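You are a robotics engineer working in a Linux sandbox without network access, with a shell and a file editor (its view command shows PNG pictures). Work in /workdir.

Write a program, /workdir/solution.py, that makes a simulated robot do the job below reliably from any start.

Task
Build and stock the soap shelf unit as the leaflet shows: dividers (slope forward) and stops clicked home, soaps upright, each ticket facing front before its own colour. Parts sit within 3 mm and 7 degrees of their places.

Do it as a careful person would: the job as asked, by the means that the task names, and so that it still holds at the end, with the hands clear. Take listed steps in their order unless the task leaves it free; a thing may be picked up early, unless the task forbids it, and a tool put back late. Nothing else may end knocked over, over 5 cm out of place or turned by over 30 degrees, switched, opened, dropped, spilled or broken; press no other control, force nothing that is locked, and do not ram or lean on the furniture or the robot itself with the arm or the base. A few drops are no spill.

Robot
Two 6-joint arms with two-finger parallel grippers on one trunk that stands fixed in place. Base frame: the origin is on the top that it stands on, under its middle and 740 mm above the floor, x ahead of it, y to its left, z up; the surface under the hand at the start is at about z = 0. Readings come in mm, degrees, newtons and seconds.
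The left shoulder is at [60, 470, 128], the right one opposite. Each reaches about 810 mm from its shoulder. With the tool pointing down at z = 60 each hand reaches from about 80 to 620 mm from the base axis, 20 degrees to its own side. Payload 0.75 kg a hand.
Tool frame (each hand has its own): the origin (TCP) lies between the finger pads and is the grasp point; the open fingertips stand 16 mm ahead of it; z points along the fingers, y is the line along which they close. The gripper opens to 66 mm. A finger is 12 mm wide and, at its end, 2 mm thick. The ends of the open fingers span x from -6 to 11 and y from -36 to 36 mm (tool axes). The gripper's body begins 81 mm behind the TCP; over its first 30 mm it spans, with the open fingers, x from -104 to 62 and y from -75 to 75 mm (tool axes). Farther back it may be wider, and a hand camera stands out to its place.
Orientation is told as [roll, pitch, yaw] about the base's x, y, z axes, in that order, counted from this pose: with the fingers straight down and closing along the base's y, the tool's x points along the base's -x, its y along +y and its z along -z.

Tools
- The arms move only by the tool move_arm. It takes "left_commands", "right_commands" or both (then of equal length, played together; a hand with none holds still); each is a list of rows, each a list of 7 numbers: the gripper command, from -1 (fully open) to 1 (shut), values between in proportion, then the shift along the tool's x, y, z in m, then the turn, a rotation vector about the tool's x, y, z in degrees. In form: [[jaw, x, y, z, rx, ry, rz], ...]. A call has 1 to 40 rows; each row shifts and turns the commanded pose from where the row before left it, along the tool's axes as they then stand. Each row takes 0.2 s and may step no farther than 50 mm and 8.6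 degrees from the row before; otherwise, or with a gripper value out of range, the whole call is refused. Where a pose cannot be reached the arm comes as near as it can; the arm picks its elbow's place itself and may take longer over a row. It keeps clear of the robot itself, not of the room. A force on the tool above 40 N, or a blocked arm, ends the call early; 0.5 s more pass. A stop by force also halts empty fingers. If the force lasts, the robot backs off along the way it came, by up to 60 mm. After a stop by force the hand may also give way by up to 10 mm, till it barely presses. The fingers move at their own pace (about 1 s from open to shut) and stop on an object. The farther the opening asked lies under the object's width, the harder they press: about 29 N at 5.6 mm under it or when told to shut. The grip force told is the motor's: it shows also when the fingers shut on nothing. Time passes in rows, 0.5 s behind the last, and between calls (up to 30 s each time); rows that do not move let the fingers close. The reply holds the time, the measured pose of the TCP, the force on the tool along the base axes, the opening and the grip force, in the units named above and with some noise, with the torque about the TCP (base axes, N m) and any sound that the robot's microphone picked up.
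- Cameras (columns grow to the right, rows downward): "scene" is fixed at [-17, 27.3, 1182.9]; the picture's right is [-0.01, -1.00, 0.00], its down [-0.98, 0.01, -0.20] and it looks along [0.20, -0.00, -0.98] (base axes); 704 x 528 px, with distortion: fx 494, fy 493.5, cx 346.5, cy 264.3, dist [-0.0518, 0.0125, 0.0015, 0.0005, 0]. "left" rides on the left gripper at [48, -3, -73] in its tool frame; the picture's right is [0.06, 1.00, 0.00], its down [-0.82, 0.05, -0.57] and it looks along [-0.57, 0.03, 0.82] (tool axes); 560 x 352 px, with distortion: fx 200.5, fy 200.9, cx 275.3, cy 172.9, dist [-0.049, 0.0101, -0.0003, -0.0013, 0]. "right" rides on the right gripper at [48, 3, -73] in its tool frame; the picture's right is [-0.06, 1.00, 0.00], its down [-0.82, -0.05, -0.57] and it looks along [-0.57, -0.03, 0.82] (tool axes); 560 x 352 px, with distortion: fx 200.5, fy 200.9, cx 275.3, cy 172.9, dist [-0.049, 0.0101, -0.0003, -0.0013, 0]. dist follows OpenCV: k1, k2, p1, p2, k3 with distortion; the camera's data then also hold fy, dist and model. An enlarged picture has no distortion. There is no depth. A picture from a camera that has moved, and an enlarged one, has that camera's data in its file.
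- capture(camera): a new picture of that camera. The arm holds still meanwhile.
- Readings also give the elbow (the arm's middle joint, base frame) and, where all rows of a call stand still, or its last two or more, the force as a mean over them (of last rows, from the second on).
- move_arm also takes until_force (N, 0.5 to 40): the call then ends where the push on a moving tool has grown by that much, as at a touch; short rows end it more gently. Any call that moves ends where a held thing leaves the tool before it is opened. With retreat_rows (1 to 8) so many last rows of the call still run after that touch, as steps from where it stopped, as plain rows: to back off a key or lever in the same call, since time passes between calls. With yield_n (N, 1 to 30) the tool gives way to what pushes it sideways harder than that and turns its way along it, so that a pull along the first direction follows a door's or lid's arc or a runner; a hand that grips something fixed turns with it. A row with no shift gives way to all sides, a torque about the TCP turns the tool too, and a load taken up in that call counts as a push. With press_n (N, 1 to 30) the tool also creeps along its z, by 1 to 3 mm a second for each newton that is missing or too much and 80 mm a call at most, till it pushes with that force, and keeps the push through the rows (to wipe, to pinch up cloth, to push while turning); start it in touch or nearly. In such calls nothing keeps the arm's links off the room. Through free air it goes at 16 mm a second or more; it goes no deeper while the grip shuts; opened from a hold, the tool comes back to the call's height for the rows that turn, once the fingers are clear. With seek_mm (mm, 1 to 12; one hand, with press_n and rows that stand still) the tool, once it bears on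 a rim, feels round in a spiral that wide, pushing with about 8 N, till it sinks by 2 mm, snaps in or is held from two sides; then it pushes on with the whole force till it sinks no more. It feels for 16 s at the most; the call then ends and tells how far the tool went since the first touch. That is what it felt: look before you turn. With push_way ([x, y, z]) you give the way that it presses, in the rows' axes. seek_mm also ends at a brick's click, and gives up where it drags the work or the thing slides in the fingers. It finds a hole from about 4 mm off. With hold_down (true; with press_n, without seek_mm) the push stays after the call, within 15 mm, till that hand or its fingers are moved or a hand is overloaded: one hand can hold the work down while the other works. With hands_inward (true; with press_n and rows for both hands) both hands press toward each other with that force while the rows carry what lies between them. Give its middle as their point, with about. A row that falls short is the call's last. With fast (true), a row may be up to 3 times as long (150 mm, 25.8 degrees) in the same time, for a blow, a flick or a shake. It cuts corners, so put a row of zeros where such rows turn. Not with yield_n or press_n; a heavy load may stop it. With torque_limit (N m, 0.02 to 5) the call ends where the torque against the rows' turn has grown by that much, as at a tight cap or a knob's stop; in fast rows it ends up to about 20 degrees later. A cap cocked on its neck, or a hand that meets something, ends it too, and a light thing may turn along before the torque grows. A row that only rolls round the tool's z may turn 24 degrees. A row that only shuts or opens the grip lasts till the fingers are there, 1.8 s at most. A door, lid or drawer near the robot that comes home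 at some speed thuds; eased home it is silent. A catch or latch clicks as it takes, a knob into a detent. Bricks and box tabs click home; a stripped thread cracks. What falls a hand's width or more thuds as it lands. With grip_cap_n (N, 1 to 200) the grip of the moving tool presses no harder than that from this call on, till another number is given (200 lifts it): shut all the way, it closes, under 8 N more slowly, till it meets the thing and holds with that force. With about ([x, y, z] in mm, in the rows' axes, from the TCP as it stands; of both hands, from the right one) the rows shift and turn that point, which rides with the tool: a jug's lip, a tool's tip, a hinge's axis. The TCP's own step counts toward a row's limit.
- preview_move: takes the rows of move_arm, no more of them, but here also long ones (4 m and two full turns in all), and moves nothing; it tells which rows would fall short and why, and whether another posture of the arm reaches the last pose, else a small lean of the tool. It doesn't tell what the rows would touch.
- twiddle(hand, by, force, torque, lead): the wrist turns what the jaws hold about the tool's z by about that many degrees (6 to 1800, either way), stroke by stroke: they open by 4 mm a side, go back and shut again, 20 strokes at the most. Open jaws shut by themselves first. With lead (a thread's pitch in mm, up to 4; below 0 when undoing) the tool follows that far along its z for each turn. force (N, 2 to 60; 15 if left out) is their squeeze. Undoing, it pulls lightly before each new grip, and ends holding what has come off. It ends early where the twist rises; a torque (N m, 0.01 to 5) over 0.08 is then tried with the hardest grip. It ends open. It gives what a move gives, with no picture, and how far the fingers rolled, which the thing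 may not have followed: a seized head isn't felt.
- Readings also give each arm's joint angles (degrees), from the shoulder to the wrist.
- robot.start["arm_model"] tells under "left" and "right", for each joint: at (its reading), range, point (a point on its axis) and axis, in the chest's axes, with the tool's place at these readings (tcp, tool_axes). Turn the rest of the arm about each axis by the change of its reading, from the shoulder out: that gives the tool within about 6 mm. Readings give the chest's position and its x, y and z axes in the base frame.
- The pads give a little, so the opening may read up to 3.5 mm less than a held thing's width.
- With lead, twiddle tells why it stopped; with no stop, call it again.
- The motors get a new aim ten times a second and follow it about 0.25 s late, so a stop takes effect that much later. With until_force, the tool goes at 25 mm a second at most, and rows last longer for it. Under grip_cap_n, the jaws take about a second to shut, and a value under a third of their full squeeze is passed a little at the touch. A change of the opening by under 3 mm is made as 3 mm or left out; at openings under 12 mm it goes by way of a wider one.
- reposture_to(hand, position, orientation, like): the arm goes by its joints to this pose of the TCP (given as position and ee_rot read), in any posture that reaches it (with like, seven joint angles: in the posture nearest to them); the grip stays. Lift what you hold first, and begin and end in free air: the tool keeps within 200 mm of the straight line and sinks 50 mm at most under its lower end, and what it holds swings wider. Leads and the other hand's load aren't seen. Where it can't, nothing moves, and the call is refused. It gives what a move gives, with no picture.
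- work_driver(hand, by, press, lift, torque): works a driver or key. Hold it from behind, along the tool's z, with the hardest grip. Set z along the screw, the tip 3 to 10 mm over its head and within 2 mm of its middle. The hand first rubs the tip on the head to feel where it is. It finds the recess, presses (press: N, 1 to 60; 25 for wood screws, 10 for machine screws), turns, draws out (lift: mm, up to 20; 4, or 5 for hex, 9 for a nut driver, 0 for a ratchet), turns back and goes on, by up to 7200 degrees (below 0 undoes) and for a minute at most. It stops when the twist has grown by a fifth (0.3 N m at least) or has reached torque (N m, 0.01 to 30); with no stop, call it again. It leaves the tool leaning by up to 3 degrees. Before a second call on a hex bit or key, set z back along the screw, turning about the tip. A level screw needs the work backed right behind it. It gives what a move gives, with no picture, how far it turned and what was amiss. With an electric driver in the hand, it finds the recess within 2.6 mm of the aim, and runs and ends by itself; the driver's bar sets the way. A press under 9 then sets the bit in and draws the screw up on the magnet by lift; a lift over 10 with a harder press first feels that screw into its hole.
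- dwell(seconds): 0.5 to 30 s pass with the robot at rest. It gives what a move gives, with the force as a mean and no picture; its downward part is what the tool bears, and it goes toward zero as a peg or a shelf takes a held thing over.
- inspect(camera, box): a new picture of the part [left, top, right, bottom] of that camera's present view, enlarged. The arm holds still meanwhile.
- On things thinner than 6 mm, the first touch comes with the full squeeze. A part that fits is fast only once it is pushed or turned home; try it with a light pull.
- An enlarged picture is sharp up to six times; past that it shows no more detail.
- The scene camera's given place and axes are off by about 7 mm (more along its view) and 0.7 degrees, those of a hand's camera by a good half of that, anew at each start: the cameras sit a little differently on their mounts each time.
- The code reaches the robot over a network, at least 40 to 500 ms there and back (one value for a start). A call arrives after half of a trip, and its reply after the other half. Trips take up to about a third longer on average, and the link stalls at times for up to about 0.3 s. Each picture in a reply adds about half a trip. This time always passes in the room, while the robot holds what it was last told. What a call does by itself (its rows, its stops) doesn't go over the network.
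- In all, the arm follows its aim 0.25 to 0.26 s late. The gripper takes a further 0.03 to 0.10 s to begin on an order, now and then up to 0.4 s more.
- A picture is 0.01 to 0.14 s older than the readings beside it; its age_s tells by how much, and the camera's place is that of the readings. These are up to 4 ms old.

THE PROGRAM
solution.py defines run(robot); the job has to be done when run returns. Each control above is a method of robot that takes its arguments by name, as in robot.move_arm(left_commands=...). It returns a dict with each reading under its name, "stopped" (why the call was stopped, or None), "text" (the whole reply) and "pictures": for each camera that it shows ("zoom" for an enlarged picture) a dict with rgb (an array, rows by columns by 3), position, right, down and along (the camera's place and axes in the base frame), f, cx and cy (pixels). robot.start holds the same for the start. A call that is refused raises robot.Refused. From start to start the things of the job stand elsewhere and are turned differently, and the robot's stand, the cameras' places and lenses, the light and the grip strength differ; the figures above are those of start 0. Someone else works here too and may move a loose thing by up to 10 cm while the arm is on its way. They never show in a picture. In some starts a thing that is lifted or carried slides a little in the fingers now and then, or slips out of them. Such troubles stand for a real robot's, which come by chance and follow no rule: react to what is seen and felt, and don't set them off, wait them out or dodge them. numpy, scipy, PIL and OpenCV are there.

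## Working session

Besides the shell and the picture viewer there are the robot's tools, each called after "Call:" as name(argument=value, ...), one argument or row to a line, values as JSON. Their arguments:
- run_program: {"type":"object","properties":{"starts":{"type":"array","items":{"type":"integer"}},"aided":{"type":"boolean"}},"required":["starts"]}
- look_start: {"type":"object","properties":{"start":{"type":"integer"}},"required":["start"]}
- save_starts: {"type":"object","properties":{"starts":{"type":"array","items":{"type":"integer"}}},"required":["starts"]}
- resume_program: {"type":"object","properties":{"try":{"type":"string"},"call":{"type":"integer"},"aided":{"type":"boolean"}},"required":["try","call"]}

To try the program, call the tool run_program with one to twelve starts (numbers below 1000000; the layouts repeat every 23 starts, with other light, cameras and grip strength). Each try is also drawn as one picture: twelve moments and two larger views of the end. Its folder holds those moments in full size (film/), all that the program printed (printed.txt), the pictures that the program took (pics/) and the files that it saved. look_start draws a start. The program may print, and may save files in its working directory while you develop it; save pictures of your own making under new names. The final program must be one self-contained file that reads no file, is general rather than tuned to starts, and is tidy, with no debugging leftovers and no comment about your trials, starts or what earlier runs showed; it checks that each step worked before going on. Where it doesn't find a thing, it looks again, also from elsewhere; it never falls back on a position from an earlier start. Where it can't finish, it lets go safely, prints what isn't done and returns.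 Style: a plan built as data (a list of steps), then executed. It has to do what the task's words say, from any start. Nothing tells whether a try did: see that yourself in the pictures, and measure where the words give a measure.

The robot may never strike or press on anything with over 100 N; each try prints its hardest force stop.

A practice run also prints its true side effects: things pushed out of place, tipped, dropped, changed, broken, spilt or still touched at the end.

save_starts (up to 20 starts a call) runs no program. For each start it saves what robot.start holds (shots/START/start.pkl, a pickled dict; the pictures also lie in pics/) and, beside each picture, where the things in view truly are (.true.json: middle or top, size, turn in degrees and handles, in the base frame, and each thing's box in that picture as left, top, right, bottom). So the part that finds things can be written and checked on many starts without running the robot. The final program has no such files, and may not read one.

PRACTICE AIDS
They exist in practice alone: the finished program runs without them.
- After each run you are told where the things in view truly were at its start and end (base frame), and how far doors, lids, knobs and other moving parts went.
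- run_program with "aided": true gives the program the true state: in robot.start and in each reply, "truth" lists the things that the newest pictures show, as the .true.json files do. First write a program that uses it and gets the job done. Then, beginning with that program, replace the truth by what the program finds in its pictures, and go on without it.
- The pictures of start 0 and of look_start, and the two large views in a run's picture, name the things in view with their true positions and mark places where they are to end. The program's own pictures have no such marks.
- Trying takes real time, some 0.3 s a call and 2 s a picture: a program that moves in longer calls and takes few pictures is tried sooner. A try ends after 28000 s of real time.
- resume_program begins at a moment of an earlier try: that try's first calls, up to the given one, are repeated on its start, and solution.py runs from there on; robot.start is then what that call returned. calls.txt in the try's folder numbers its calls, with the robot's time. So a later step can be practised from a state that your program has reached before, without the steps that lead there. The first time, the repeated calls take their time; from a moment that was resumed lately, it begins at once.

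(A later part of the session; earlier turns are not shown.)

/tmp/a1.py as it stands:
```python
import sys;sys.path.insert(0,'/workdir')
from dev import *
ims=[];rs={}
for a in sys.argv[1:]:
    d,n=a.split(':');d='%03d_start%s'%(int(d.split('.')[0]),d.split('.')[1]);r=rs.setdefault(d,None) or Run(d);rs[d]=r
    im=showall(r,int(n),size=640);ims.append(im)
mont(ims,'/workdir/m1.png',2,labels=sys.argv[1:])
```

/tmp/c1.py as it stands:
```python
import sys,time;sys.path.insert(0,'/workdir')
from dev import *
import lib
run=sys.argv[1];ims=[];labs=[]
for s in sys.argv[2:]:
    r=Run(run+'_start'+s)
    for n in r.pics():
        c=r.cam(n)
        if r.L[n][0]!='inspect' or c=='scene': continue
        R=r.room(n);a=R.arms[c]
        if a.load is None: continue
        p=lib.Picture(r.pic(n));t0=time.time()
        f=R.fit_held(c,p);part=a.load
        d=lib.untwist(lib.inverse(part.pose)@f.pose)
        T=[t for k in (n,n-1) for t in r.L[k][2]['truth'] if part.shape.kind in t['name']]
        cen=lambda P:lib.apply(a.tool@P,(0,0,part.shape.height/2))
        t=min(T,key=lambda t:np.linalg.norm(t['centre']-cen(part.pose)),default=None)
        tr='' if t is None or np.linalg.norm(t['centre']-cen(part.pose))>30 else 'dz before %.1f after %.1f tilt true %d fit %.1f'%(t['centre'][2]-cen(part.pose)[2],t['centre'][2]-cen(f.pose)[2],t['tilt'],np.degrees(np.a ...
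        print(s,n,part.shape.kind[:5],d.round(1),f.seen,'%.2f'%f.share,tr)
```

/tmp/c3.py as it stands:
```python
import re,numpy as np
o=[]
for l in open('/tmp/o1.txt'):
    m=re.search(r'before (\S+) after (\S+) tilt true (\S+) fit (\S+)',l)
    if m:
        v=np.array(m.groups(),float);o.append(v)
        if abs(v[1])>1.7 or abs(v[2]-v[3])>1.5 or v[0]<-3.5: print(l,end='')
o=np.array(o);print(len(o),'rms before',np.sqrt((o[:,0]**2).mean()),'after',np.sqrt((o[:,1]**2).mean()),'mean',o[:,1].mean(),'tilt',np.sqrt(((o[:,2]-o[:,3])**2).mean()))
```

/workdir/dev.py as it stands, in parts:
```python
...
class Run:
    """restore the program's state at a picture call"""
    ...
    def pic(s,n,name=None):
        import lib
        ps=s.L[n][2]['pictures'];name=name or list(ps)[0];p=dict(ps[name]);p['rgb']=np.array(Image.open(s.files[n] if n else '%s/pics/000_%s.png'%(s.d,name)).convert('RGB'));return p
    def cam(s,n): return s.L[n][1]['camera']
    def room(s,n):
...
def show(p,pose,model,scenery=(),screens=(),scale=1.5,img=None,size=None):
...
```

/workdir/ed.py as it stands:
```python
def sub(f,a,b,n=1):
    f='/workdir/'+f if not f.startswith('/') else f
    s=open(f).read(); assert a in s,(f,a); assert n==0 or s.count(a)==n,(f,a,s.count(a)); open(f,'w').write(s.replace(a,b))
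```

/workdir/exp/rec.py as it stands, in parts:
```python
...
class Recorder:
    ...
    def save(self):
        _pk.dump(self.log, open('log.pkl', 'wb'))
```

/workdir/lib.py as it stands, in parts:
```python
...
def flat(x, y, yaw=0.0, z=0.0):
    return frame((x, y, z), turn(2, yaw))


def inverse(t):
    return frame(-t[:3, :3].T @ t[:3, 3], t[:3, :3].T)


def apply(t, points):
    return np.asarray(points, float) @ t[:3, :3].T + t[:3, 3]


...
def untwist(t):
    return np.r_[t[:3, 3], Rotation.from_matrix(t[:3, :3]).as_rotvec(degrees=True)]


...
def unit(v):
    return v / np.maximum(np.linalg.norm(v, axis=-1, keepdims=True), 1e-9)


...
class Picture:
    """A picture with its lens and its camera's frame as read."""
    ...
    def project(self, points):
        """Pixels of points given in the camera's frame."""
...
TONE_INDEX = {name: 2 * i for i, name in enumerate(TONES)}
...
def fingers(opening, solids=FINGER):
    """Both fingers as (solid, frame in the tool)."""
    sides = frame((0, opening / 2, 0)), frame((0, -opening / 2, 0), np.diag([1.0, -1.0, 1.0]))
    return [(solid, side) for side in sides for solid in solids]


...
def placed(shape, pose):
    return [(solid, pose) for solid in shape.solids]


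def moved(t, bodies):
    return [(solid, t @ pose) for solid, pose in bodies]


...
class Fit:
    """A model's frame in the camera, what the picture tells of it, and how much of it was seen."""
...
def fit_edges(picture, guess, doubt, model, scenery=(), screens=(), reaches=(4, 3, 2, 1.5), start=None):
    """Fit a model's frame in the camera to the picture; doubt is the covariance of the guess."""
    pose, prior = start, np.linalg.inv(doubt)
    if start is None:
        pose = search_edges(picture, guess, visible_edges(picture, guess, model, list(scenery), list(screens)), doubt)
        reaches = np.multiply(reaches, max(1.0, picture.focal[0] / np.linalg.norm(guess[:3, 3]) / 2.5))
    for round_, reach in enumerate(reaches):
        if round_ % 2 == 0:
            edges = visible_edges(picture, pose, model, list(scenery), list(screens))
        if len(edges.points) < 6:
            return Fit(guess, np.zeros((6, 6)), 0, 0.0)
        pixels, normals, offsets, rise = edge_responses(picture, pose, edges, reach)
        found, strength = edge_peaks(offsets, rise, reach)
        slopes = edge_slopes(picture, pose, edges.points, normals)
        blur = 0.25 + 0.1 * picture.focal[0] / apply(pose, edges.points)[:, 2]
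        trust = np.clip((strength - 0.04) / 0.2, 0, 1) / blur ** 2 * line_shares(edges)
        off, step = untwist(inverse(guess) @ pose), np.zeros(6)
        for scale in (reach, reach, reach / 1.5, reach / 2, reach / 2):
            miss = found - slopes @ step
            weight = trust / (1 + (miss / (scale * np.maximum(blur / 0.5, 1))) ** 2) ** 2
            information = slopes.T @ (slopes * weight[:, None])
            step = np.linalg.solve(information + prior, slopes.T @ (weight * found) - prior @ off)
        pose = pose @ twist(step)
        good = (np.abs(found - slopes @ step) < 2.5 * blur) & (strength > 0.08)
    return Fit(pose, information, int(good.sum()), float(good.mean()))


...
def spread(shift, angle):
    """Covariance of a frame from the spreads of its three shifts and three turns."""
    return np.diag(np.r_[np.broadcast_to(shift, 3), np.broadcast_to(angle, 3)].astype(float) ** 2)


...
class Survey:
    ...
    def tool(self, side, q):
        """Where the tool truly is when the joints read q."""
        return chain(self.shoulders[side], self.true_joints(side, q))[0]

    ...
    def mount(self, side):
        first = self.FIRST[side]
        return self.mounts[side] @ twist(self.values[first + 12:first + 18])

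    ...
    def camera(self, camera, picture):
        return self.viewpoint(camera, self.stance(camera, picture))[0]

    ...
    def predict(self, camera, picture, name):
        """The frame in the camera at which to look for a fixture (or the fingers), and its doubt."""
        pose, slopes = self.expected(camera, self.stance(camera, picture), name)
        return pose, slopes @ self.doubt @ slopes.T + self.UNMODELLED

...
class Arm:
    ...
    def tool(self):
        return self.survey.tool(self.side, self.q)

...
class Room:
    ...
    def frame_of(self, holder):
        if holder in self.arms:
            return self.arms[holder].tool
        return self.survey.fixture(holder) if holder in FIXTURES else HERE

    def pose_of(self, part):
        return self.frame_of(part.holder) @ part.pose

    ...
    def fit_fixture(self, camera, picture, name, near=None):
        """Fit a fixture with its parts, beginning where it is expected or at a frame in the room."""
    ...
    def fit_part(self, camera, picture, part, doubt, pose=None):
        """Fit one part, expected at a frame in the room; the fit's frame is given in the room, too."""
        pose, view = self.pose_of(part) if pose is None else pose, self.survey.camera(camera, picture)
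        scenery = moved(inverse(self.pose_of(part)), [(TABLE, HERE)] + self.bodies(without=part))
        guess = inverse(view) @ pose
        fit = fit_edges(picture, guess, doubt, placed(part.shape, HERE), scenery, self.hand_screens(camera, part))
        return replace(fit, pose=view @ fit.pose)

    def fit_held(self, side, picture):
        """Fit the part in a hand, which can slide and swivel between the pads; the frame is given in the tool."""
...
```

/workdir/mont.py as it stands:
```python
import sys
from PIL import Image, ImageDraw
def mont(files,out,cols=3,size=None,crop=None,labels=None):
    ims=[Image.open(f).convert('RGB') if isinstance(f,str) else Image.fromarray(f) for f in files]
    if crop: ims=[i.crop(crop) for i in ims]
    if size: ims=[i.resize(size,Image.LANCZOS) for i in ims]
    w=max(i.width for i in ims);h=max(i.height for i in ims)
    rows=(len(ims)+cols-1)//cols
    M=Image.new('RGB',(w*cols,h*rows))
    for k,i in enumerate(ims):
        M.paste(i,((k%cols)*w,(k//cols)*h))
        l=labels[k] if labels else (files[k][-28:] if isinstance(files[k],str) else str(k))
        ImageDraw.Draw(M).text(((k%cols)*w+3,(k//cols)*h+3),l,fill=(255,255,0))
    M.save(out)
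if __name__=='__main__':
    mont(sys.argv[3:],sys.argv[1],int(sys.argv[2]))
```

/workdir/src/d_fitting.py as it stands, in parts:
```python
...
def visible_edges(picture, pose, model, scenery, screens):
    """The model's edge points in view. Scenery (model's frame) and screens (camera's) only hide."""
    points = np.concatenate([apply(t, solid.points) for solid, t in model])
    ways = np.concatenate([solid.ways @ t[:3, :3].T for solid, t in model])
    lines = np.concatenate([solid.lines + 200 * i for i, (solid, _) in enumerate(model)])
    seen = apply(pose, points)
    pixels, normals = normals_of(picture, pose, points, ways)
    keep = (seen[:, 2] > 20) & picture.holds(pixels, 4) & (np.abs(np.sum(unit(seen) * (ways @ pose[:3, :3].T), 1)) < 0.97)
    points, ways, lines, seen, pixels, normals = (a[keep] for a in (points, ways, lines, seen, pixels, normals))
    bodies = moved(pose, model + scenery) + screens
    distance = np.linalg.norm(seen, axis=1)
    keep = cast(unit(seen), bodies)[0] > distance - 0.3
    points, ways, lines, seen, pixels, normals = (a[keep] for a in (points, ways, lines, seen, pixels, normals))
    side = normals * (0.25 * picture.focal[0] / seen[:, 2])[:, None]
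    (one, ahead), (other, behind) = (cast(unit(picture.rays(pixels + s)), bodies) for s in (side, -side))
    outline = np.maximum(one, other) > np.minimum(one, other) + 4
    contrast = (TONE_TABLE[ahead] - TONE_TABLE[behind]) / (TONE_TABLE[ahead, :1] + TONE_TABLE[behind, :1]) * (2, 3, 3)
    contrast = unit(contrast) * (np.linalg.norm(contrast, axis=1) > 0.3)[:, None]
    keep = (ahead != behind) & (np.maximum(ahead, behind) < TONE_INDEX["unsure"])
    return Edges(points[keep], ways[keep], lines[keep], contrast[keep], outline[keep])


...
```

```bash
cd /workdir && cat > /tmp/d1.py <<'E'
import sys,time;sys.path.insert(0,'/workdir')
from dev import *
import lib
for s in sys.argv[2:]:
    r=Run(sys.argv[1]+'_start'+s);o=[]
    for l in open(r.d+'/log.txt'):
        w=l.split()
        if len(w)>4 and w[2]=='fit' and w[3]!='scene' and float(w[-1])<0.55 and int(w[0])>25:
            n=int(w[0]);R=r.room(n);p=lib.Picture(r.pic(n));f=R.fit_fixture(w[3],p,w[4])
            g,d=R.survey.predict(w[3],p,w[4])
            wrong=R.fit_fixture(w[3],p,w[4],R.frame_of(w[4])@lib.flat(22,30,4))
            o.append((n,float(w[-1]),f.share,f.seen,wrong.share))
    print(s,' '.join('%d:%.2f>%.2f(%d|%.2f)'%x for x in o[::max(1,len(o)//14)]),'min',min([x[2] for x in o]+[1]))
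E
python3 /tmp/d1.py 013 0 1 2 7 9
```

```text
0 124:0.52>0.66(438|0.31) 491:0.50>0.48(409|0.10) 493:0.47>0.45(373|0.11) 531:0.48>0.48(477|0.08) 533:0.41>0.44(414|0.13) 535:0.44>0.43(410|0.33) 537:0.53>0.53(524|0.53) 541:0.37>0.37(361|0.36) 545:0.41>0.41(385|0.41) 547:0.53>0.52(514|0.28) 549:0.54>0.54(513|0.23) 551:0.36>0.36(327|0.35) 559:0.34>0.35(331|0.07) 822:0.53>0.51(689|0.29) 824:0.53>0.53(691|0.08) 831:0.52>0.52(655|0.17) 835:0.53>0.51(665|0.13) 837:0.53>0.50(632|0.08) 840:0.52>0.49(655|0.09) 842:0.29>0.29(418|0.28) 850:0.17>0.18(237|0.00) min 0.1758160237388724
1 516:0.52>0.47(532|0.15) 564:0.54>0.42(430|0.07) 694:0.54>0.58(728|0.01) min 0.419921875
2 529:0.51>0.50(435|0.48) 531:0.45>0.44(376|0.44) 546:0.53>0.55(473|0.22) 589:0.46>0.44(441|0.20) 596:0.50>0.52(416|0.15) 598:0.48>0.49(375|0.13) 604:0.48>0.48(628|0.40) 631:0.51>0.51(618|0.09) 691:0.50>0.54(733|0.02) 693:0.52>0.52(684|0.01) 719:0.50>0.52(779|0.05) 722:0.49>0.48(606|0.05) 724:0.53>0.51(560|0.03) 726:0.53>0.51(476|0.02) 732:0.50>0.53(688|0.03) min 0.4405594405594406
7 512:0.53>0.54(525|0.53) 523:0.54>0.53(436|0.31) 586:0.53>0.54(538|0.10) 611:0.53>0.56(822|0.20) 613:0.50>0.49(728|0.20) 615:0.46>0.42(576|0.17) 617:0.48>0.46(640|0.16) min 0.41588447653429605
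9 123:0.48>0.59(625|0.36) 236:0.53>0.50(576|0.27) 339:0.50>0.51(354|0.14) 430:0.48>0.48(354|0.05) 574:0.46>0.44(500|0.07) 746:0.47>0.47(550|0.33) 783:0.51>0.51(475|0.01) 915:0.53>0.48(453|0.08) 980:0.52>0.50(338|0.50) 1003:0.46>0.46(284|0.44) 1021:0.39>0.38(191|0.21) 1106:0.53>0.51(545|0.21) 1119:0.44>0.40(445|0.10) 1139:0.44>0.37(351|0.38) 1157:0.46>0.44(278|0.19) 1422:0.48>0.52(588|0.01) min 0.06860706860706861
```

```bash
cd /workdir && python3 /tmp/a1.py 13.0:541 13.0:559 13.1:564 13.7:615
```

```text
(no output)
```

View /workdir/m1.png

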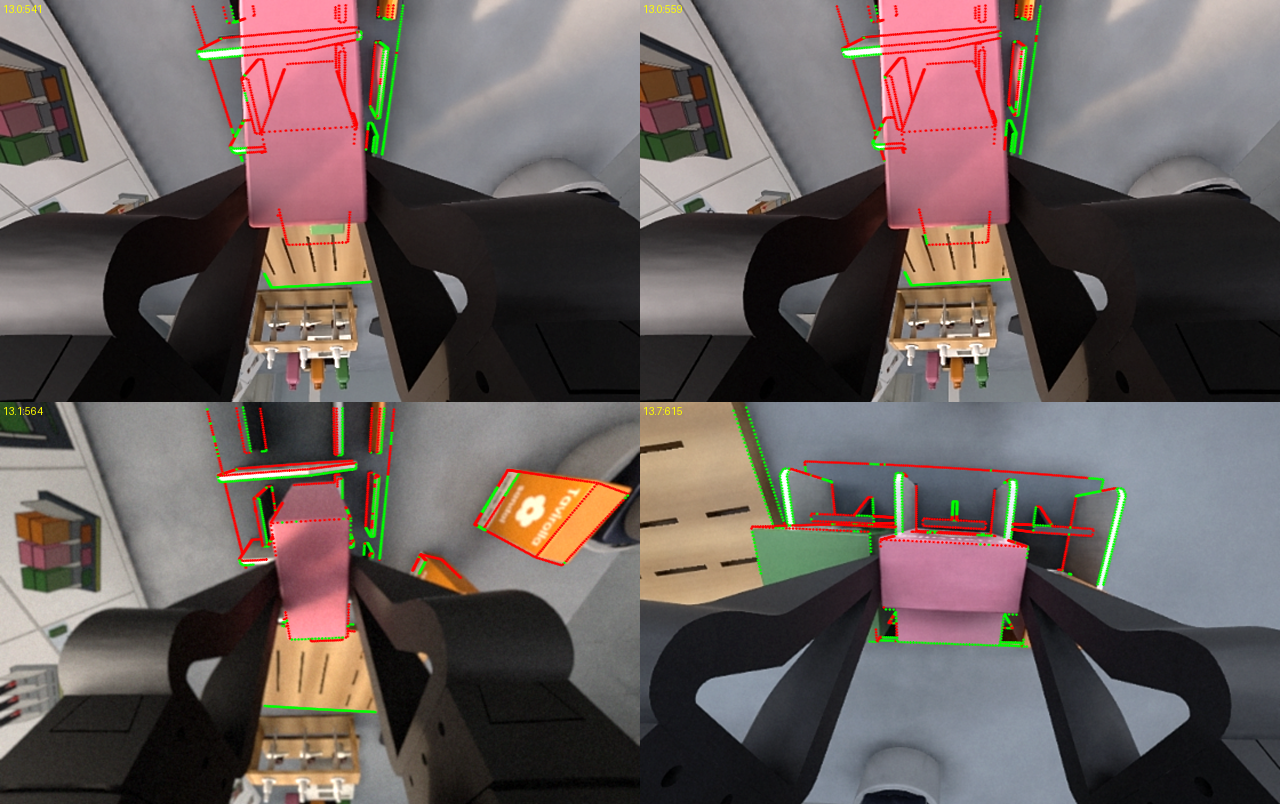

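```bash
cd /workdir && python3 - <<'E'
from ed import sub
sub('src/d_fitting.py','''    return Fit(pose, information, int(good.sum()), float(good.mean()))''','''    return Fit(pose, information, int(good.sum()), float(np.average(good, weights=0.2 + edges.contrast.any(1))))''')
E
python3 build.py; cat > /tmp/c4.py <<'E'
import sys,time;sys.path.insert(0,'/workdir')
from dev import *
import lib
run=sys.argv[1]
for s in sys.argv[2:]:
    r=Run(run+'_start'+s);o=[];prev=None
    for l in open(r.d+'/log.txt'):
        w=l.split()
        if len(w)>4 and w[2]=='hold' and w[4]=='soap':
            n=int(w[0]);R=r.room(n);c=r.cam(n);a=R.arms[c];part=a.load;p=lib.Picture(r.pic(n))
            f=R.fit_held(c,p);d=lib.untwist(lib.inverse(part.pose)@f.pose)
            T=[t for t in r.L[n][2]['truth'] if 'soap' in t['name']]
            cen=lambda P:lib.apply(a.tool@P,(0,0,42))
            t=min(T,key=lambda t:np.linalg.norm(t['centre']-cen(part.pose)),default=None)
            if t is None or np.linalg.norm(t['centre']-cen(part.pose))>30: continue
            tilt=lambda P:np.degrees(np.arccos((a.tool@P)[2,2]))
            o.append((n,t['centre'][2]-cen(part.pose)[2],t['centre'][2]-cen(f.pose)[2],t['tilt'],tilt(part.pose),tilt(f.pose),f.share,a.grip.width,*d))
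    o=np.array(o);ok=o[:,3]<10
    print(s,len(o),'rms z before/after',np.sqrt((o[ok,1:3]**2).mean(0)),'tilt',np.sqrt(((o[ok,4:6]-o[ok,3:4])**2).mean(0)),'share',np.percentile(o[ok,6],[0,10,50]),'swivelled shares',o[~ok,6][:8])
    for x in o[ok]:
        if abs(x[2])>3 or abs(x[5]-x[3])>3: print('   ',x.round(1))
E
python3 /tmp/c4.py 013 0 1 2 7 9
```

```text
0 69 rms z before/after [1.92 1.17] tilt [4.08 3.13] share [0.34 0.6  0.85] swivelled shares [0.19 0.18 0.15 0.06 0.07 0.13 0.12 0.1 ]
    [797.    4.5  -0.6   7.    0.6   1.7   0.8  54.    0.1  -1.4   5.1   0.   -1.7   0.2]
    [799.    1.8  -0.6   5.    0.5   0.5   0.9  54.    0.    0.3   2.4  -0.    0.1   0.2]
    [803.    1.1  -0.9   7.    0.8   1.    0.9  54.    0.1  -0.4   2.    0.   -0.5   0.3]
    [805.    2.5   0.1   7.    0.3   0.9   0.9  54.   -0.9  -0.3   2.4   0.    0.8  -0. ]
    [808.    1.3  -0.6   6.    1.    0.8   0.8  54.   -0.7   0.6   1.9  -0.    0.6   0.3]
    [810.    1.8   0.3   5.    0.5   0.6   1.   54.    0.4   0.1   1.5   0.   -0.1  -0.1]
    [816.    2.6  -0.    7.    0.2   0.3   0.9  54.   -0.1   0.2   2.7  -0.    0.3  -0.2]
    [818.    1.9  -1.6   4.    0.1   0.3   0.9  54.   -0.2   0.6   3.4  -0.    0.4  -0.1]
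    [822.    1.7   0.6   6.    0.5   0.5   0.7  54.   -0.    0.1   1.2  -0.   -0.7  -0. ]
    [824.    2.1   0.8   7.    0.2   0.9   0.7  54.    0.2   0.1   1.4  -0.   -0.9  -0. ]
    [829.    1.6   0.8   7.    0.7   1.7   0.6  54.    0.5  -0.4   0.9   0.   -1.2   0.1]
    [831.    1.8   0.6   7.    0.4   1.4   0.7  54.    0.2  -0.3   1.3   0.   -1.    0.1]
    [835.    2.2  -0.4   7.    0.6   0.5   0.6  54.   -0.5   0.5   2.6  -0.   -0.2  -0. ]
    [837.    2.6   2.1   8.    0.5   2.4   0.5  54.    1.3  -0.7   0.6   0.   -2.1   0. ]
    [840.    2.9   2.6   9.    0.6   2.3   0.6  54.    0.7  -0.8   0.4   0.1  -1.9   0.1]
1 48 rms z before/after [2.38 1.08] tilt [1.3 1. ] share [0.53 0.64 0.84] swivelled shares []
2 52 rms z before/after [1.87 1.06] tilt [2.82 1.56] share [0.36 0.52 0.81] swivelled shares [0.21 0.15 0.16]
    [509.    0.9  -0.6   1.    0.1   4.8   0.6  27.   -0.6   5.8   1.6   4.9   0.    0.3]
    [522.   -2.2  -3.4   5.    0.6   2.6   0.4  27.   -0.1   4.    1.3   3.1  -0.1  -0.1]
    [527.    2.   -1.    8.    0.1   0.5   0.4  27.   -0.6   0.8   3.    0.6  -0.1   0.3]
7 39 rms z before/after [2.03 1.41] tilt [1.43 1.25] share [0.43 0.5  0.73] swivelled shares [0.12]
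    [490.    3.1   4.2   1.    0.1   1.6   0.5  54.   -1.7  -2.5  -1.1  -0.4   1.4  -0.2]
    [517.    5.2  -2.7   7.    0.4   2.3   0.4  27.   -1.1   1.5   8.    2.1   0.4   0.9]
    [609.    1.1  -4.1   1.    1.6   1.7   0.5  54.   -1.5   1.2   5.1   0.1  -0.5   1.3]
    [724.    1.7   0.3   0.    0.1   3.1   0.9  54.   -4.7  -0.8   1.4   0.    3.1   0.2]
9 94 rms z before/after [3.61 2.93] tilt [3.05 2.06] share [0.3  0.48 0.81] swivelled shares [0.15 0.2  0.21 0.26 0.39 0.26 0.1  0.46]
    [1111.     4.2    3.1    5.     0.3    1.9    0.4   27.     0.2    2.1    1.1    1.8   -0.2   -0.5]
    [1113.     8.     9.7    8.     2.1    1.4    0.5   27.    -0.8    1.8   -1.6    0.8    0.    -0. ]
    [1115.     5.2    3.2    7.     0.1    3.9    0.3   27.     0.1    5.2    2.1    4.    -0.1   -0.6]
    [1117.     3.8    2.2    6.     0.3    2.3    0.4   27.    -0.     2.3    1.6    2.3   -0.3   -0.3]
    [1128.     5.5    3.9    8.     0.6    0.8    0.7   27.    -0.2    2.6    1.6    1.3   -0.     0. ]
    [1131.     4.3    4.7    9.     0.1    3.3    0.6   27.    -0.2    5.2   -0.3    3.3    0.    -0.2]
    [1135.    10.3   11.2    9.     0.3    4.9    0.4   27.    -0.5    5.9   -0.8    5.1   -0.    -0.1]
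    [1139.    10.4   11.2    8.     0.2    3.     0.5   27.    -0.5    2.5   -0.7    3.    -0.    -0. ]
```

```bash
cd /workdir && awk '$1>=769 && $1<=812' runs/013_start0/log.txt | grep -v "fit " | cut -c1-165; python3 /tmp/a1.py 13.0:790 13.0:797 13.9:1111 13.9:1113
```

```text
 769   992 soaps [('o', 411, -508, 150), ('p', 139, -112, -1), ('p', 179, -408, 22)]
 769   992 HOP right table [ 179.2 -407.8] -> base [16.5  0. ] 54/15/-24 yaw 0 2.61
 770   999   travel [ 1.8  2.7  0.1 -0.2 -0.1  0.2]
 771   999   part soap [-0.9  3.5 -1.6  0.   0.  -0.2] 108 1.00 true-believed [1.8 0.8 0. ] yaw -68.0 tilt 0
 772  1001   go [ 1.8  0.1  1.9 -0.1  0.1  0.1]
 773  1001   part soap [-0.3 -0.1 -1.4  0.   0.   0. ] 108 1.00 true-believed [ 4. -2.  0.] yaw -68.0 tilt 0
 774  1002   settle 1 [ 1.6 -0.1  2.1 -0.1  0.1  0.1] -> [-0.9 -0.9  0.6 -0.3  0.2  0. ]
 775  1004   go [-0.4 -0.9  1.2  0.  -0.1  0.2]
 776  1004   part soap [-0.1 -0.3 -1.2  0.   0.   0. ] 88 1.00 true-believed [ 4.2 -1.8  0. ] yaw -68.0 tilt 0
 777  1005   settle 1 [-0.3 -1.3  1.5  0.1 -0.1  0.3] -> [-0.1 -0.3  0.9 -0.1 -0.2  0. ]
 780  1010   jaw 0 53.70 8.60 [-0.1  0.1 -0.5  0.  -0.1 -0.1]
 781  1012   go [-0.1 -0.1  1.2  0.2  0.1  0.3]
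 782  1012   hold 53.7 soap [-2.1 -0.1 -0.4  0.   1.6 -0.1] 75 0.96 true-believed [ 4.2 -2.   1.4] yaw -68.0 tilt 0
 782  1012   held [-2.1 -0.1  0.5  0.   1.4 -0.1]
 783  1017   travel [-2.   0.9 -4.3 -0.2  0.3  0.1]
 784  1017   hold 53.7 soap [-0.8  0.1 -0.1  0.   0.6  0. ] 78 1.00 true-believed [ 5.2 -1.8  0.7] yaw -90.0 tilt 2
 785  1019   go [-2.8  1.8 -0.6  0.   0.3  0.2]
 786  1019   hold 53.7 soap [-0.1  0.   0.1  0.  -0.6  0. ] 77 0.99 true-believed [ 4.1 -2.1  0.9] yaw -90.0 tilt 2
 787  1021   settle 1 [-2.8  1.9 -0.8  0.   0.9  0.2] -> [-1.2  0.5  0.9 -0.2  0.5  0.2]
 788  1022   go [ 0.7 -0.6 -6.  -0.8  0.1  0.4]
 789  1022   hold 54.0 soap [ 2.3  0.  -0.6  0.  -2.3  0.2] 78 1.00 true-believed [ 5.5 -1.9  0.5] yaw -90.0 tilt 5
 789  1022   seat False (0, 0) 48.62
 790  1024   go [-2.5  0.7 -0.5 -0.2  0.5  0. ]
 791  1024   hold 53.7 soap [ 0.6 -0.2  0.6  0.  -0.3  0.1] 79 1.00 true-believed [ 5.4 -1.9  1.2] yaw -90.0 tilt 3
 795  1029   settle 4 [-2.9  0.7 -0.9 -0.1  0.9  0.1] -> [-1.6  0.2  0.  -0.2  0.1  0.2]
 796  1030   go [ 0.6 -0.1 -2.1 -0.4  0.  -0.1]
 797  1030   hold 54.0 soap [-0.2  0.1  2.6  0.  -1.6 -0.2] 78 1.00 true-believed [ 5.9 -1.4  4.5] yaw -90.0 tilt 7
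 797  1030   seat False (0, 0) 47.88
 798  1032   go [-3.  -0.1  0.1 -0.3  0.3  0.4]
 799  1032   hold 53.7 soap [ 1.3  0.1  0.6  0.  -0.8 -0.1] 78 0.99 true-believed [ 7.3 -1.4  1.8] yaw -90.0 tilt 5
 801  1034   settle 2 [-4.8  2.  -0.2 -0.3  0.9  0.2] -> [-1.3 -0.7 -0.6 -0.2  0.8 -0.2]
 802  1036   go [-0.8 -0.4 -5.2 -0.7  0.   0. ]
 803  1036   hold 54.0 soap [-0.8 -0.2 -0.6  0.1 -0.1  0. ] 79 0.98 true-believed [ 7.  -1.6  1.1] yaw -90.0 tilt 7
 803  1036   seat False (0, 2) 47.79
 804  1038   go [-1.8  0.4 -0.1 -0.2  0.  -0.2]
 805  1038   hold 53.7 soap [ 1.4 -0.1  0.5  0.  -0.8 -0.1] 80 0.99 true-believed [ 8.8 -1.9  2.5] yaw -90.0 tilt 7
 806  1040   settle 1 [-3.3 -3.6 -0.5 -0.2  0.8 -0.2] -> [-1.2  0.4  0.1  0.7  0.  -0.3]
 807  1041   go [-3.4  1.1 -5.3 -0.7  0.5  0. ]
 808  1041   hold 53.7 soap [ 1.   0.1  0.3 -0.1 -0.7 -0.1] 78 0.99 true-believed [ 7.7 -1.8  1.3] yaw -90.0 tilt 6
 808  1041   seat False (0, -2) 48.47
 809  1043   go [-2.2  0.5 -0.6 -0.3  0.3  0.3]
 810  1043   hold 53.7 soap [-2.5  0.  -0.3  0.   1.6  0.1] 78 0.96 true-believed [ 6.9 -1.9  1.8] yaw -90.0 tilt 5Traceback (most recent call last):
  File "/tmp/a1.py", line 6, in <module>
    im=showall(r,int(n),size=640);ims.append(im)
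  File "/workdir/dev.py", line 83, in showall
    R=r.room(n);p=lib.Picture(r.pic(n));c=r.cam(n);V=lib.inverse(R.survey.camera(c,p));held=R.bodies([c]) if c in R.arms else []
  File "/workdir/dev.py", line 60, in room
    R.survey.values=S['values'].copy();R.survey.doubt=S['doubt'].astype(float);R.survey.fixtures=S['fixtures'];R.survey.fold()
                    ~^^^^^^^^^^
TypeError: 'NoneType' object is not subscriptable
```

```bash
cd /workdir && python3 /tmp/a1.py 13.0:786 13.0:797 13.9:1111 13.9:1113 && awk '$1>=1092 && $1<=1118' runs/013_start9/log.txt | grep -v "fit " | cut -c1-165
```

```text
1092  1565   part soap [-3.  -5.2  0.   0.1 -0.1 -9.7] 57 0.29 true-believed [ 10.7   5.7 -15. ] yaw -180.0 tilt 90
1092  1565 soaps [('p', 482, -317, 167), ('p', 94, -232, 65), ('o', 442, -63, 86), ('o', 388, -143, 3)]
1092  1565 HOP left base [-14.8  63.5] -> base [-12.2  64. ] 27/15/-0 yaw -90 0.07
1093  1572   travel [-2.   0.9 -0.3  0.2  0.1  0. ]
1094  1572   part soap [ 0.5  0.1 -0.8  0.3  1.5  0.1] 113 0.99 true-believed [ 8.9 -0.5  0. ] yaw 86.0 tilt 0
1094  1572   part soap [ 0.9  0.1 -0.9  0.3  1.3  0.1] 112 0.99 true-believed [ 8.9 -0.5  0. ] yaw 86.0 tilt 0
1095  1574   go [ 0.1  0.8  0.7  0.2 -0.1 -0.1]
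1096  1574   part soap [ 0.4  0.1 -1.   0.3  1.1  0. ] 103 0.85 true-believed [ 8.  -0.6  0. ] yaw 86.0 tilt 0
1096  1574   part soap [ 0.8 -0.1 -1.3  0.2  0.8  0. ] 103 0.87 true-believed [ 8.  -0.6  0. ] yaw 86.0 tilt 0
1096  1574   settle 0 [ 0.7  0.4  0.5  0.2 -0.1 -0.1] -> [ 0.7  0.4  0.5  0.2 -0.1 -0.1]
1097  1576   go [-1.6  0.6 -0.9  0.1  0.1  0.3]
1098  1576   part soap [ 0.2 -0.1 -0.8  0.1  0.5  0.1] 83 0.60 true-believed [ 7.2 -0.5  0. ] yaw 86.0 tilt 0
1098  1576   part soap [ 0.  -0.8 -1.4 -0.3  0.6  0.2] 85 0.63 true-believed [ 7.2 -0.5  0. ] yaw 86.0 tilt 0
1099  1578   settle 1 [-1.2 -0.1 -0.7  0.1  0.3  0.4] -> [-0.7 -0.4 -0.1  0.1  0.1  0.1]
1102  1583   jaw 0 26.80 9.10 [-1.   0.9 -2.1 -0.1 -0.2 -0.1]
1103  1584   go [-0.7  0.1  1.9 -0.2 -0.1 -0.1]
1104  1584   hold 26.8 soap [ 0.1  5.5 -3.7  2.5  0.1  0. ] 92 0.73 true-believed [ 6.6  2.5 -2.5] yaw 86.0 tilt 1
1104  1584   held [ 0.1  5.1 -3.8  2.5  0.1  0. ]
1105  1588   travel [-1.  -0.7  3.1 -0.1 -0.3 -0.2]
1106  1588   hold 26.8 soap [ 0.4  3.6 -2.3  2.7 -0.1 -0.4] 77 0.52 true-believed [ 6.1 -1.1  1.1] yaw 87.0 tilt 2
1107  1590   go [-0.7  0.   2.4 -0.2 -0.1  0.1]
1108  1590   hold 26.8 soap [ 0.   3.7  3.8  1.5  0.  -0.1] 61 0.39 true-believed [ 5.2 -2.9  4.2] yaw 87.0 tilt 5
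1109  1592   settle 1 [-0.9 -0.3  2.5  0.  -0.1  0.1] -> [ 0.3 -0.9  1.6  0.  -0.3  0.1]
1110  1593   go [-1.1 -0.6 -1.5  0.   0.2  0. ]
1111  1593   hold 26.8 soap [ 0.4  1.5 -0.4  1.  -0.3 -0.3] 81 0.52 true-believed [ 5.2 -3.2  4.3] yaw 87.0 tilt 5
1112  1596   go [ -3.2   1.5 -21.8   1.7   1.    0.2]
1113  1596   hold 27.0 soap [ 0.2  2.4  3.5  0.1  0.1 -0.2] 84 0.56 true-believed [ 5.7 -1.5  8. ] yaw 87.0 tilt 8
1113  1596   seat False (0, 0) 40.29
1114  1598   go [-0.7  0.1 -1.7  0.   0.  -0.2]
1115  1598   hold 26.8 soap [-0.4  4.8  1.4  2.6  0.  -0.1] 61 0.37 true-believed [ 4.6 -3.6  5.2] yaw 87.0 tilt 7
1115  1598   settle 0 [-0.6  0.6 -1.9  0.1 -0.1 -0.2] -> [-0.6  0.6 -1.9  0.1 -0.1 -0.2]
1116  1600   go [-1.2  0.4 -2.3  0.   0.2  0.2]
1117  1600   hold 26.8 soap [ 0.   2.4 -0.8  1.1 -0.4 -0.1] 83 0.53 true-believed [ 5.2 -3.6  3.8] yaw 87.0 tilt 6
1118  1603   go [ -2.4   1.7 -14.    1.3   0.5  -0.1]
```

View /workdir/m1.png

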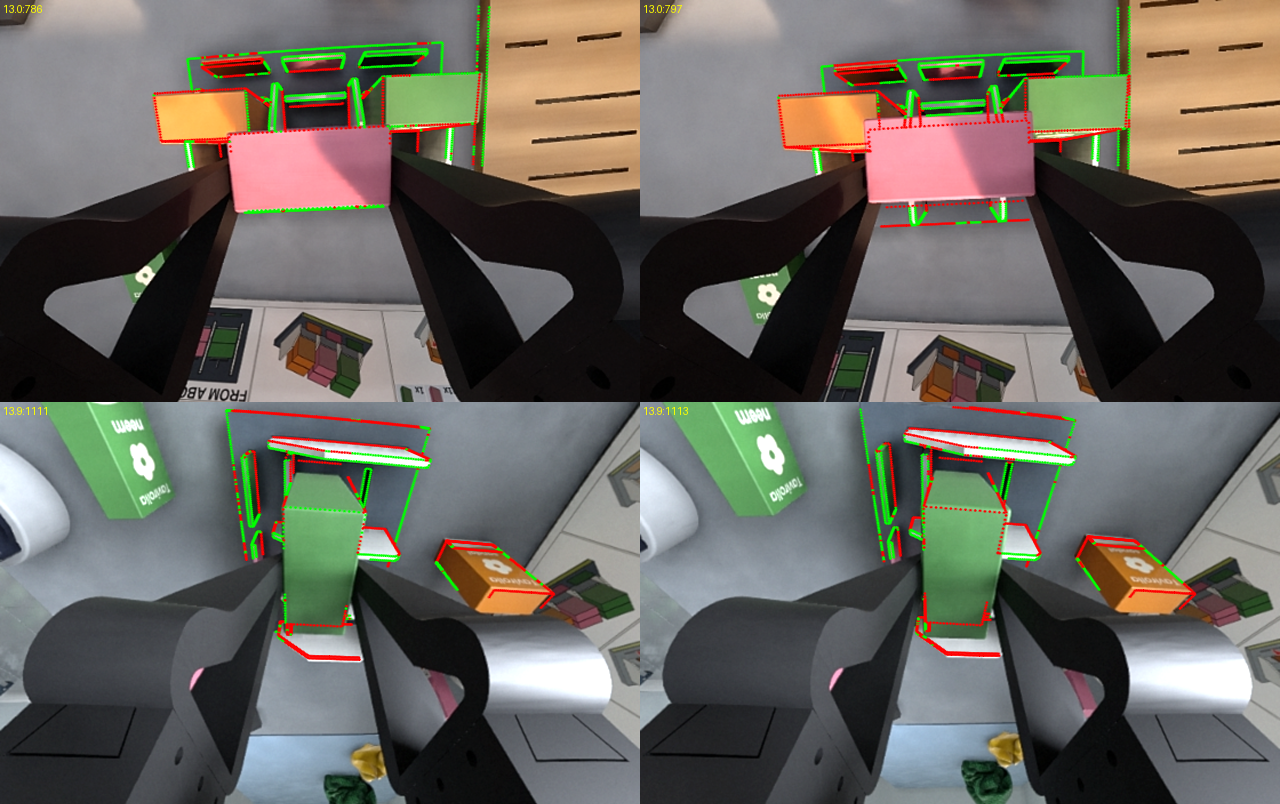

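```bash
cd /workdir && ls pics | head -30; ls runs/00[2-5]*/pics | head -60
```

```text
runs/002_start0/pics:
000_left.json
000_left.png
000_right.json
000_right.png
000_scene.json
000_scene.png
001_zoom.json
001_zoom.png
002_zoom.json
002_zoom.png
003_zoom.json
003_zoom.png
004_zoom.json
004_zoom.png
005_zoom.json
005_zoom.png
006_zoom.json
006_zoom.png
007_zoom.json
007_zoom.png
008_zoom.json
008_zoom.png

runs/003_start0/pics:
000_left.json
000_left.png
000_right.json
000_right.png
000_scene.json
000_scene.png
002_right.json
002_right.png
007_right.json
007_right.png
046_right.json
046_right.png
047_zoom.json
047_zoom.png
048_zoom.json
048_zoom.png
052_right.json
052_right.png
053_zoom.json
053_zoom.png
058_left.json
058_left.png
060_left.json
060_left.png
062_left.json
062_left.png
064_scene.json
064_scene.png

runs/004_start1/pics:
000_left.json
000_left.png
000_right.json
000_right.png
000_scene.json
```

```bash
cd /workdir && python3 mont.py m1.png 3 runs/002_start0/pics/00[1-8]_zoom.png && python3 -c "
from PIL import Image
i=Image.open('m1.png');print(i.size);i.resize((1200,int(1200*i.height/i.width))).save('m1.png')"
```

```text
(2112, 1575)
```

View /workdir/m1.png

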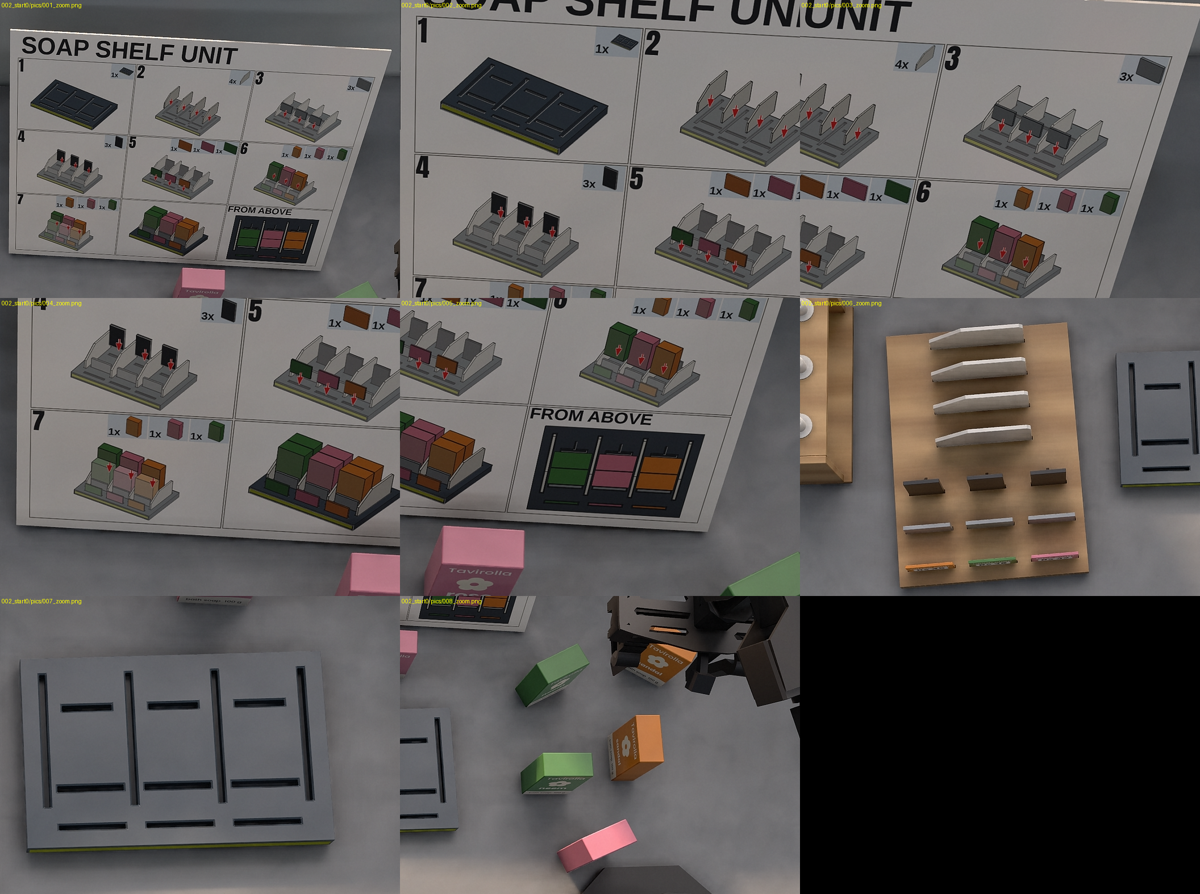

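```bash
cd /workdir && python3 - <<'E'
from ed import sub
# creases may show either way
sub('src/d_fitting.py','''    contrast = unit(contrast) * (np.linalg.norm(contrast, axis=1) > 0.3)[:, None]
''','''    shaded = (ahead // 2 == behind // 2) & (ahead >= TONE_INDEX["white"])
    contrast = unit(contrast) * ((np.linalg.norm(contrast, axis=1) > 0.3) & ~shaded)[:, None]
''')
E
python3 build.py; python3 /tmp/c4.py 013 1 2 7 9 | cut -c1-150; python3 /tmp/c1.py 013 0 1 2 6 7 9 > /tmp/o1.txt; python3 /tmp/c3.py; python3 /tmp/b1.py 1 7
```

```text
1 48 rms z before/after [2.38 1.08] tilt [1.3  0.95] share [0.52 0.59 0.83] swivelled shares []
2 52 rms z before/after [1.87 1.09] tilt [2.82 1.57] share [0.4  0.53 0.79] swivelled shares [0.25 0.18 0.18]
    [509.    0.9  -0.8   1.    0.1   4.5   0.6  27.   -0.6   5.8   1.8   4.6   0.    0.3]
    [522.   -2.2  -3.4   5.    0.6   2.6   0.4  27.   -0.1   4.    1.3   3.2  -0.1  -0.1]
    [527.    2.   -1.2   8.    0.1   0.2   0.5  27.   -0.6   0.8   3.2   0.2  -0.1   0.3]
7 39 rms z before/after [2.03 1.22] tilt [1.43 1.25] share [0.41 0.51 0.73] swivelled shares [0.13]
    [517.    5.2  -2.7   7.    0.4   2.3   0.5  27.   -1.1   1.5   8.    2.1   0.4   0.9]
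    [609.    1.1  -3.3   1.    1.6   1.6   0.6  54.   -1.4   1.    4.3   0.   -0.4   0.8]
9 94 rms z before/after [3.61 2.97] tilt [3.05 2.1 ] share [0.32 0.47 0.8 ] swivelled shares [0.16 0.16 0.21 0.3  0.47 0.26 0.1  0.46]
    [1111.     4.2    3.2    5.     0.3    1.8    0.5   27.     0.2    2.     1.     1.6   -0.2   -0.5]
    [1113.     8.     9.8    8.     2.1    1.4    0.4   27.    -0.8    1.8   -1.7    0.8    0.    -0. ]
    [1115.     5.2    3.2    7.     0.1    3.9    0.3   27.     0.1    5.1    2.1    4.    -0.1   -0.5]
    [1117.     3.8    2.2    6.     0.3    1.8    0.5   27.    -0.     2.2    1.6    1.7   -0.3   -0.3]
    [1128.     5.5    3.9    8.     0.6    0.8    0.6   27.    -0.2    2.6    1.6    1.3   -0.     0. ]
    [1131.     4.3    4.7    9.     0.1    3.3    0.6   27.    -0.2    5.2   -0.3    3.4    0.    -0.2]
    [1135.    10.3   11.3    9.     0.3    4.9    0.3   27.    -0.5    5.9   -0.9    5.1   -0.    -0.1]
    [1139.    10.4   11.1    8.     0.2    3.     0.4   27.    -0.5    2.5   -0.6    3.    -0.    -0. ]
    [1362.     2.     3.1    0.     0.2    1.4    0.6   54.    -1.6    0.9   -1.2    0.1    1.3    0.5]
1 304 ticke [ 0.2 -0.4 -0.1 -5.1  0.1 -0.3] 88 0.84 dz before -2.5 after -2.3 tilt true 2 fit 5.0
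1 337 ticke [ 0.2 -0.3  0.8 -0.   0.3  0. ] 103 0.96 dz before -1.0 after -1.8 tilt true 0 fit 0.3
1 362 ticke [-0.4  2.8 -2.4  2.7  0.8  0.6] 100 0.94 dz before -5.0 after -2.6 tilt true 0 fit 2.9
2 46 divid [-0.2  0.7 -3.6  1.6  0.2 -0.3] 151 0.75 dz before -4.1 after -0.5 tilt true 2 fit 1.7
2 113 divid [-0.1 -0.  -3.3  1.3  0.1 -0.2] 142 0.68 dz before -3.9 after -0.5 tilt true 2 fit 1.2
2 265 front [ 0.8 -3.5  1.3 -3.1 -0.8  0.6] 103 0.70 dz before 1.0 after -0.4 tilt true 3 fit 6.7
2 293 front [0.1 0.2 0.5 0.7 0.4 0.1] 96 0.94 dz before -1.9 after -2.4 tilt true 1 fit 0.2
6 45 divid [-0.1  2.  -6.3  1.7  0.   0. ] 142 0.97 dz before -6.6 after -0.3 tilt true 4 fit 2.0
9 202 front [ 0.3 -0.8  0.2  1.3  0.2  0.1] 108 0.92 dz before 0.3 after 0.1 tilt true 0 fit 1.9
50 rms before 1.9071968959706282 after 0.9939818911831342 mean -0.6000000000000001 tilt 1.0764757312638311
1 33 median [ 2.42 -4.06 -0.13 -0.03  0.83  0.92] min share 0.0 0.11s
    [607.    -0.17  -4.8    0.    -0.62   0.     1.  ]
    [636.     1.28  -2.62  -1.87  -0.21   0.5    0.58]
    [669.     2.42  -4.56  -0.     4.29   0.     0.93]
    [699.     2.42  -4.56   0.     4.29   0.     0.98]
    [703.     2.61  -4.09  -1.39  -0.25   0.55   1.  ]
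7 35 median [-3.76  2.26  0.25 -0.03  0.7   0.8 ] min share 0.42105263157894735 0.12s
    [476.    -4.02   1.12   0.28  -0.19   0.58   0.57]
    [563.    -5.94   1.27   0.88  -0.84   0.54   1.  ]
    [571.    -3.4    2.26   0.95  -0.31   0.58   0.6 ]
    [591.    -6.54   4.29   1.79   3.81   0.78   0.8 ]
    [631.    -9.54  -1.41   0.04   1.06   0.42   1.  ]
```

```bash
cd /workdir && cat > /tmp/c5.py <<'E'
import sys,time;sys.path.insert(0,'/workdir')
from dev import *
import lib
ims=[];rs={}
for a in sys.argv[1:]:
    d,n=a.split(':');n=int(n);d='%03d_start%s'%(int(d.split('.')[0]),d.split('.')[1]);r=rs.setdefault(d,None) or Run(d);rs[d]=r
    R=r.room(n);c=r.cam(n);p=lib.Picture(r.pic(n));A=R.arms[c];M=lib.inverse(R.survey.mount(c))
    if A.load: part=A.load;P=M@R.fit_held(c,p).pose
    else:
        part=min((q for q in R.parts if q.shape.kind=='soap'),key=lambda q:np.linalg.norm(lib.apply(R.pose_of(q),(0,0,70))[:2]-(A.tool[:2,3]+A.tool[:2,2]*10)))
        P=lib.inverse(R.survey.camera(c,p))@R.fit_part(c,p,part,lib.spread((6,6,1.2),(.15,.15,5))).pose
    im=show(p,P,lib.placed(part.shape,lib.HERE),[],lib.moved(M,lib.fingers(A.width)),scale=2.0)
    u=p.project(lib.apply(P,(0,0,60)))*2;x=int(np.clip(u[0]-200,0,im.shape[1]-400));y=int(np.clip(u[1]-200,0,im.shape[0]-400))
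    ims.append(im[y:y+400,x:x+400])
mont(ims,"/workdir/m1.png",3,labels=sys.argv[1:])
E
python3 /tmp/c5.py 13.2:509 13.7:517 13.9:1104 13.9:1111 13.7:563 13.7:631 13.1:636 13.7:591 13.7:609
```

```text
(no output)
```

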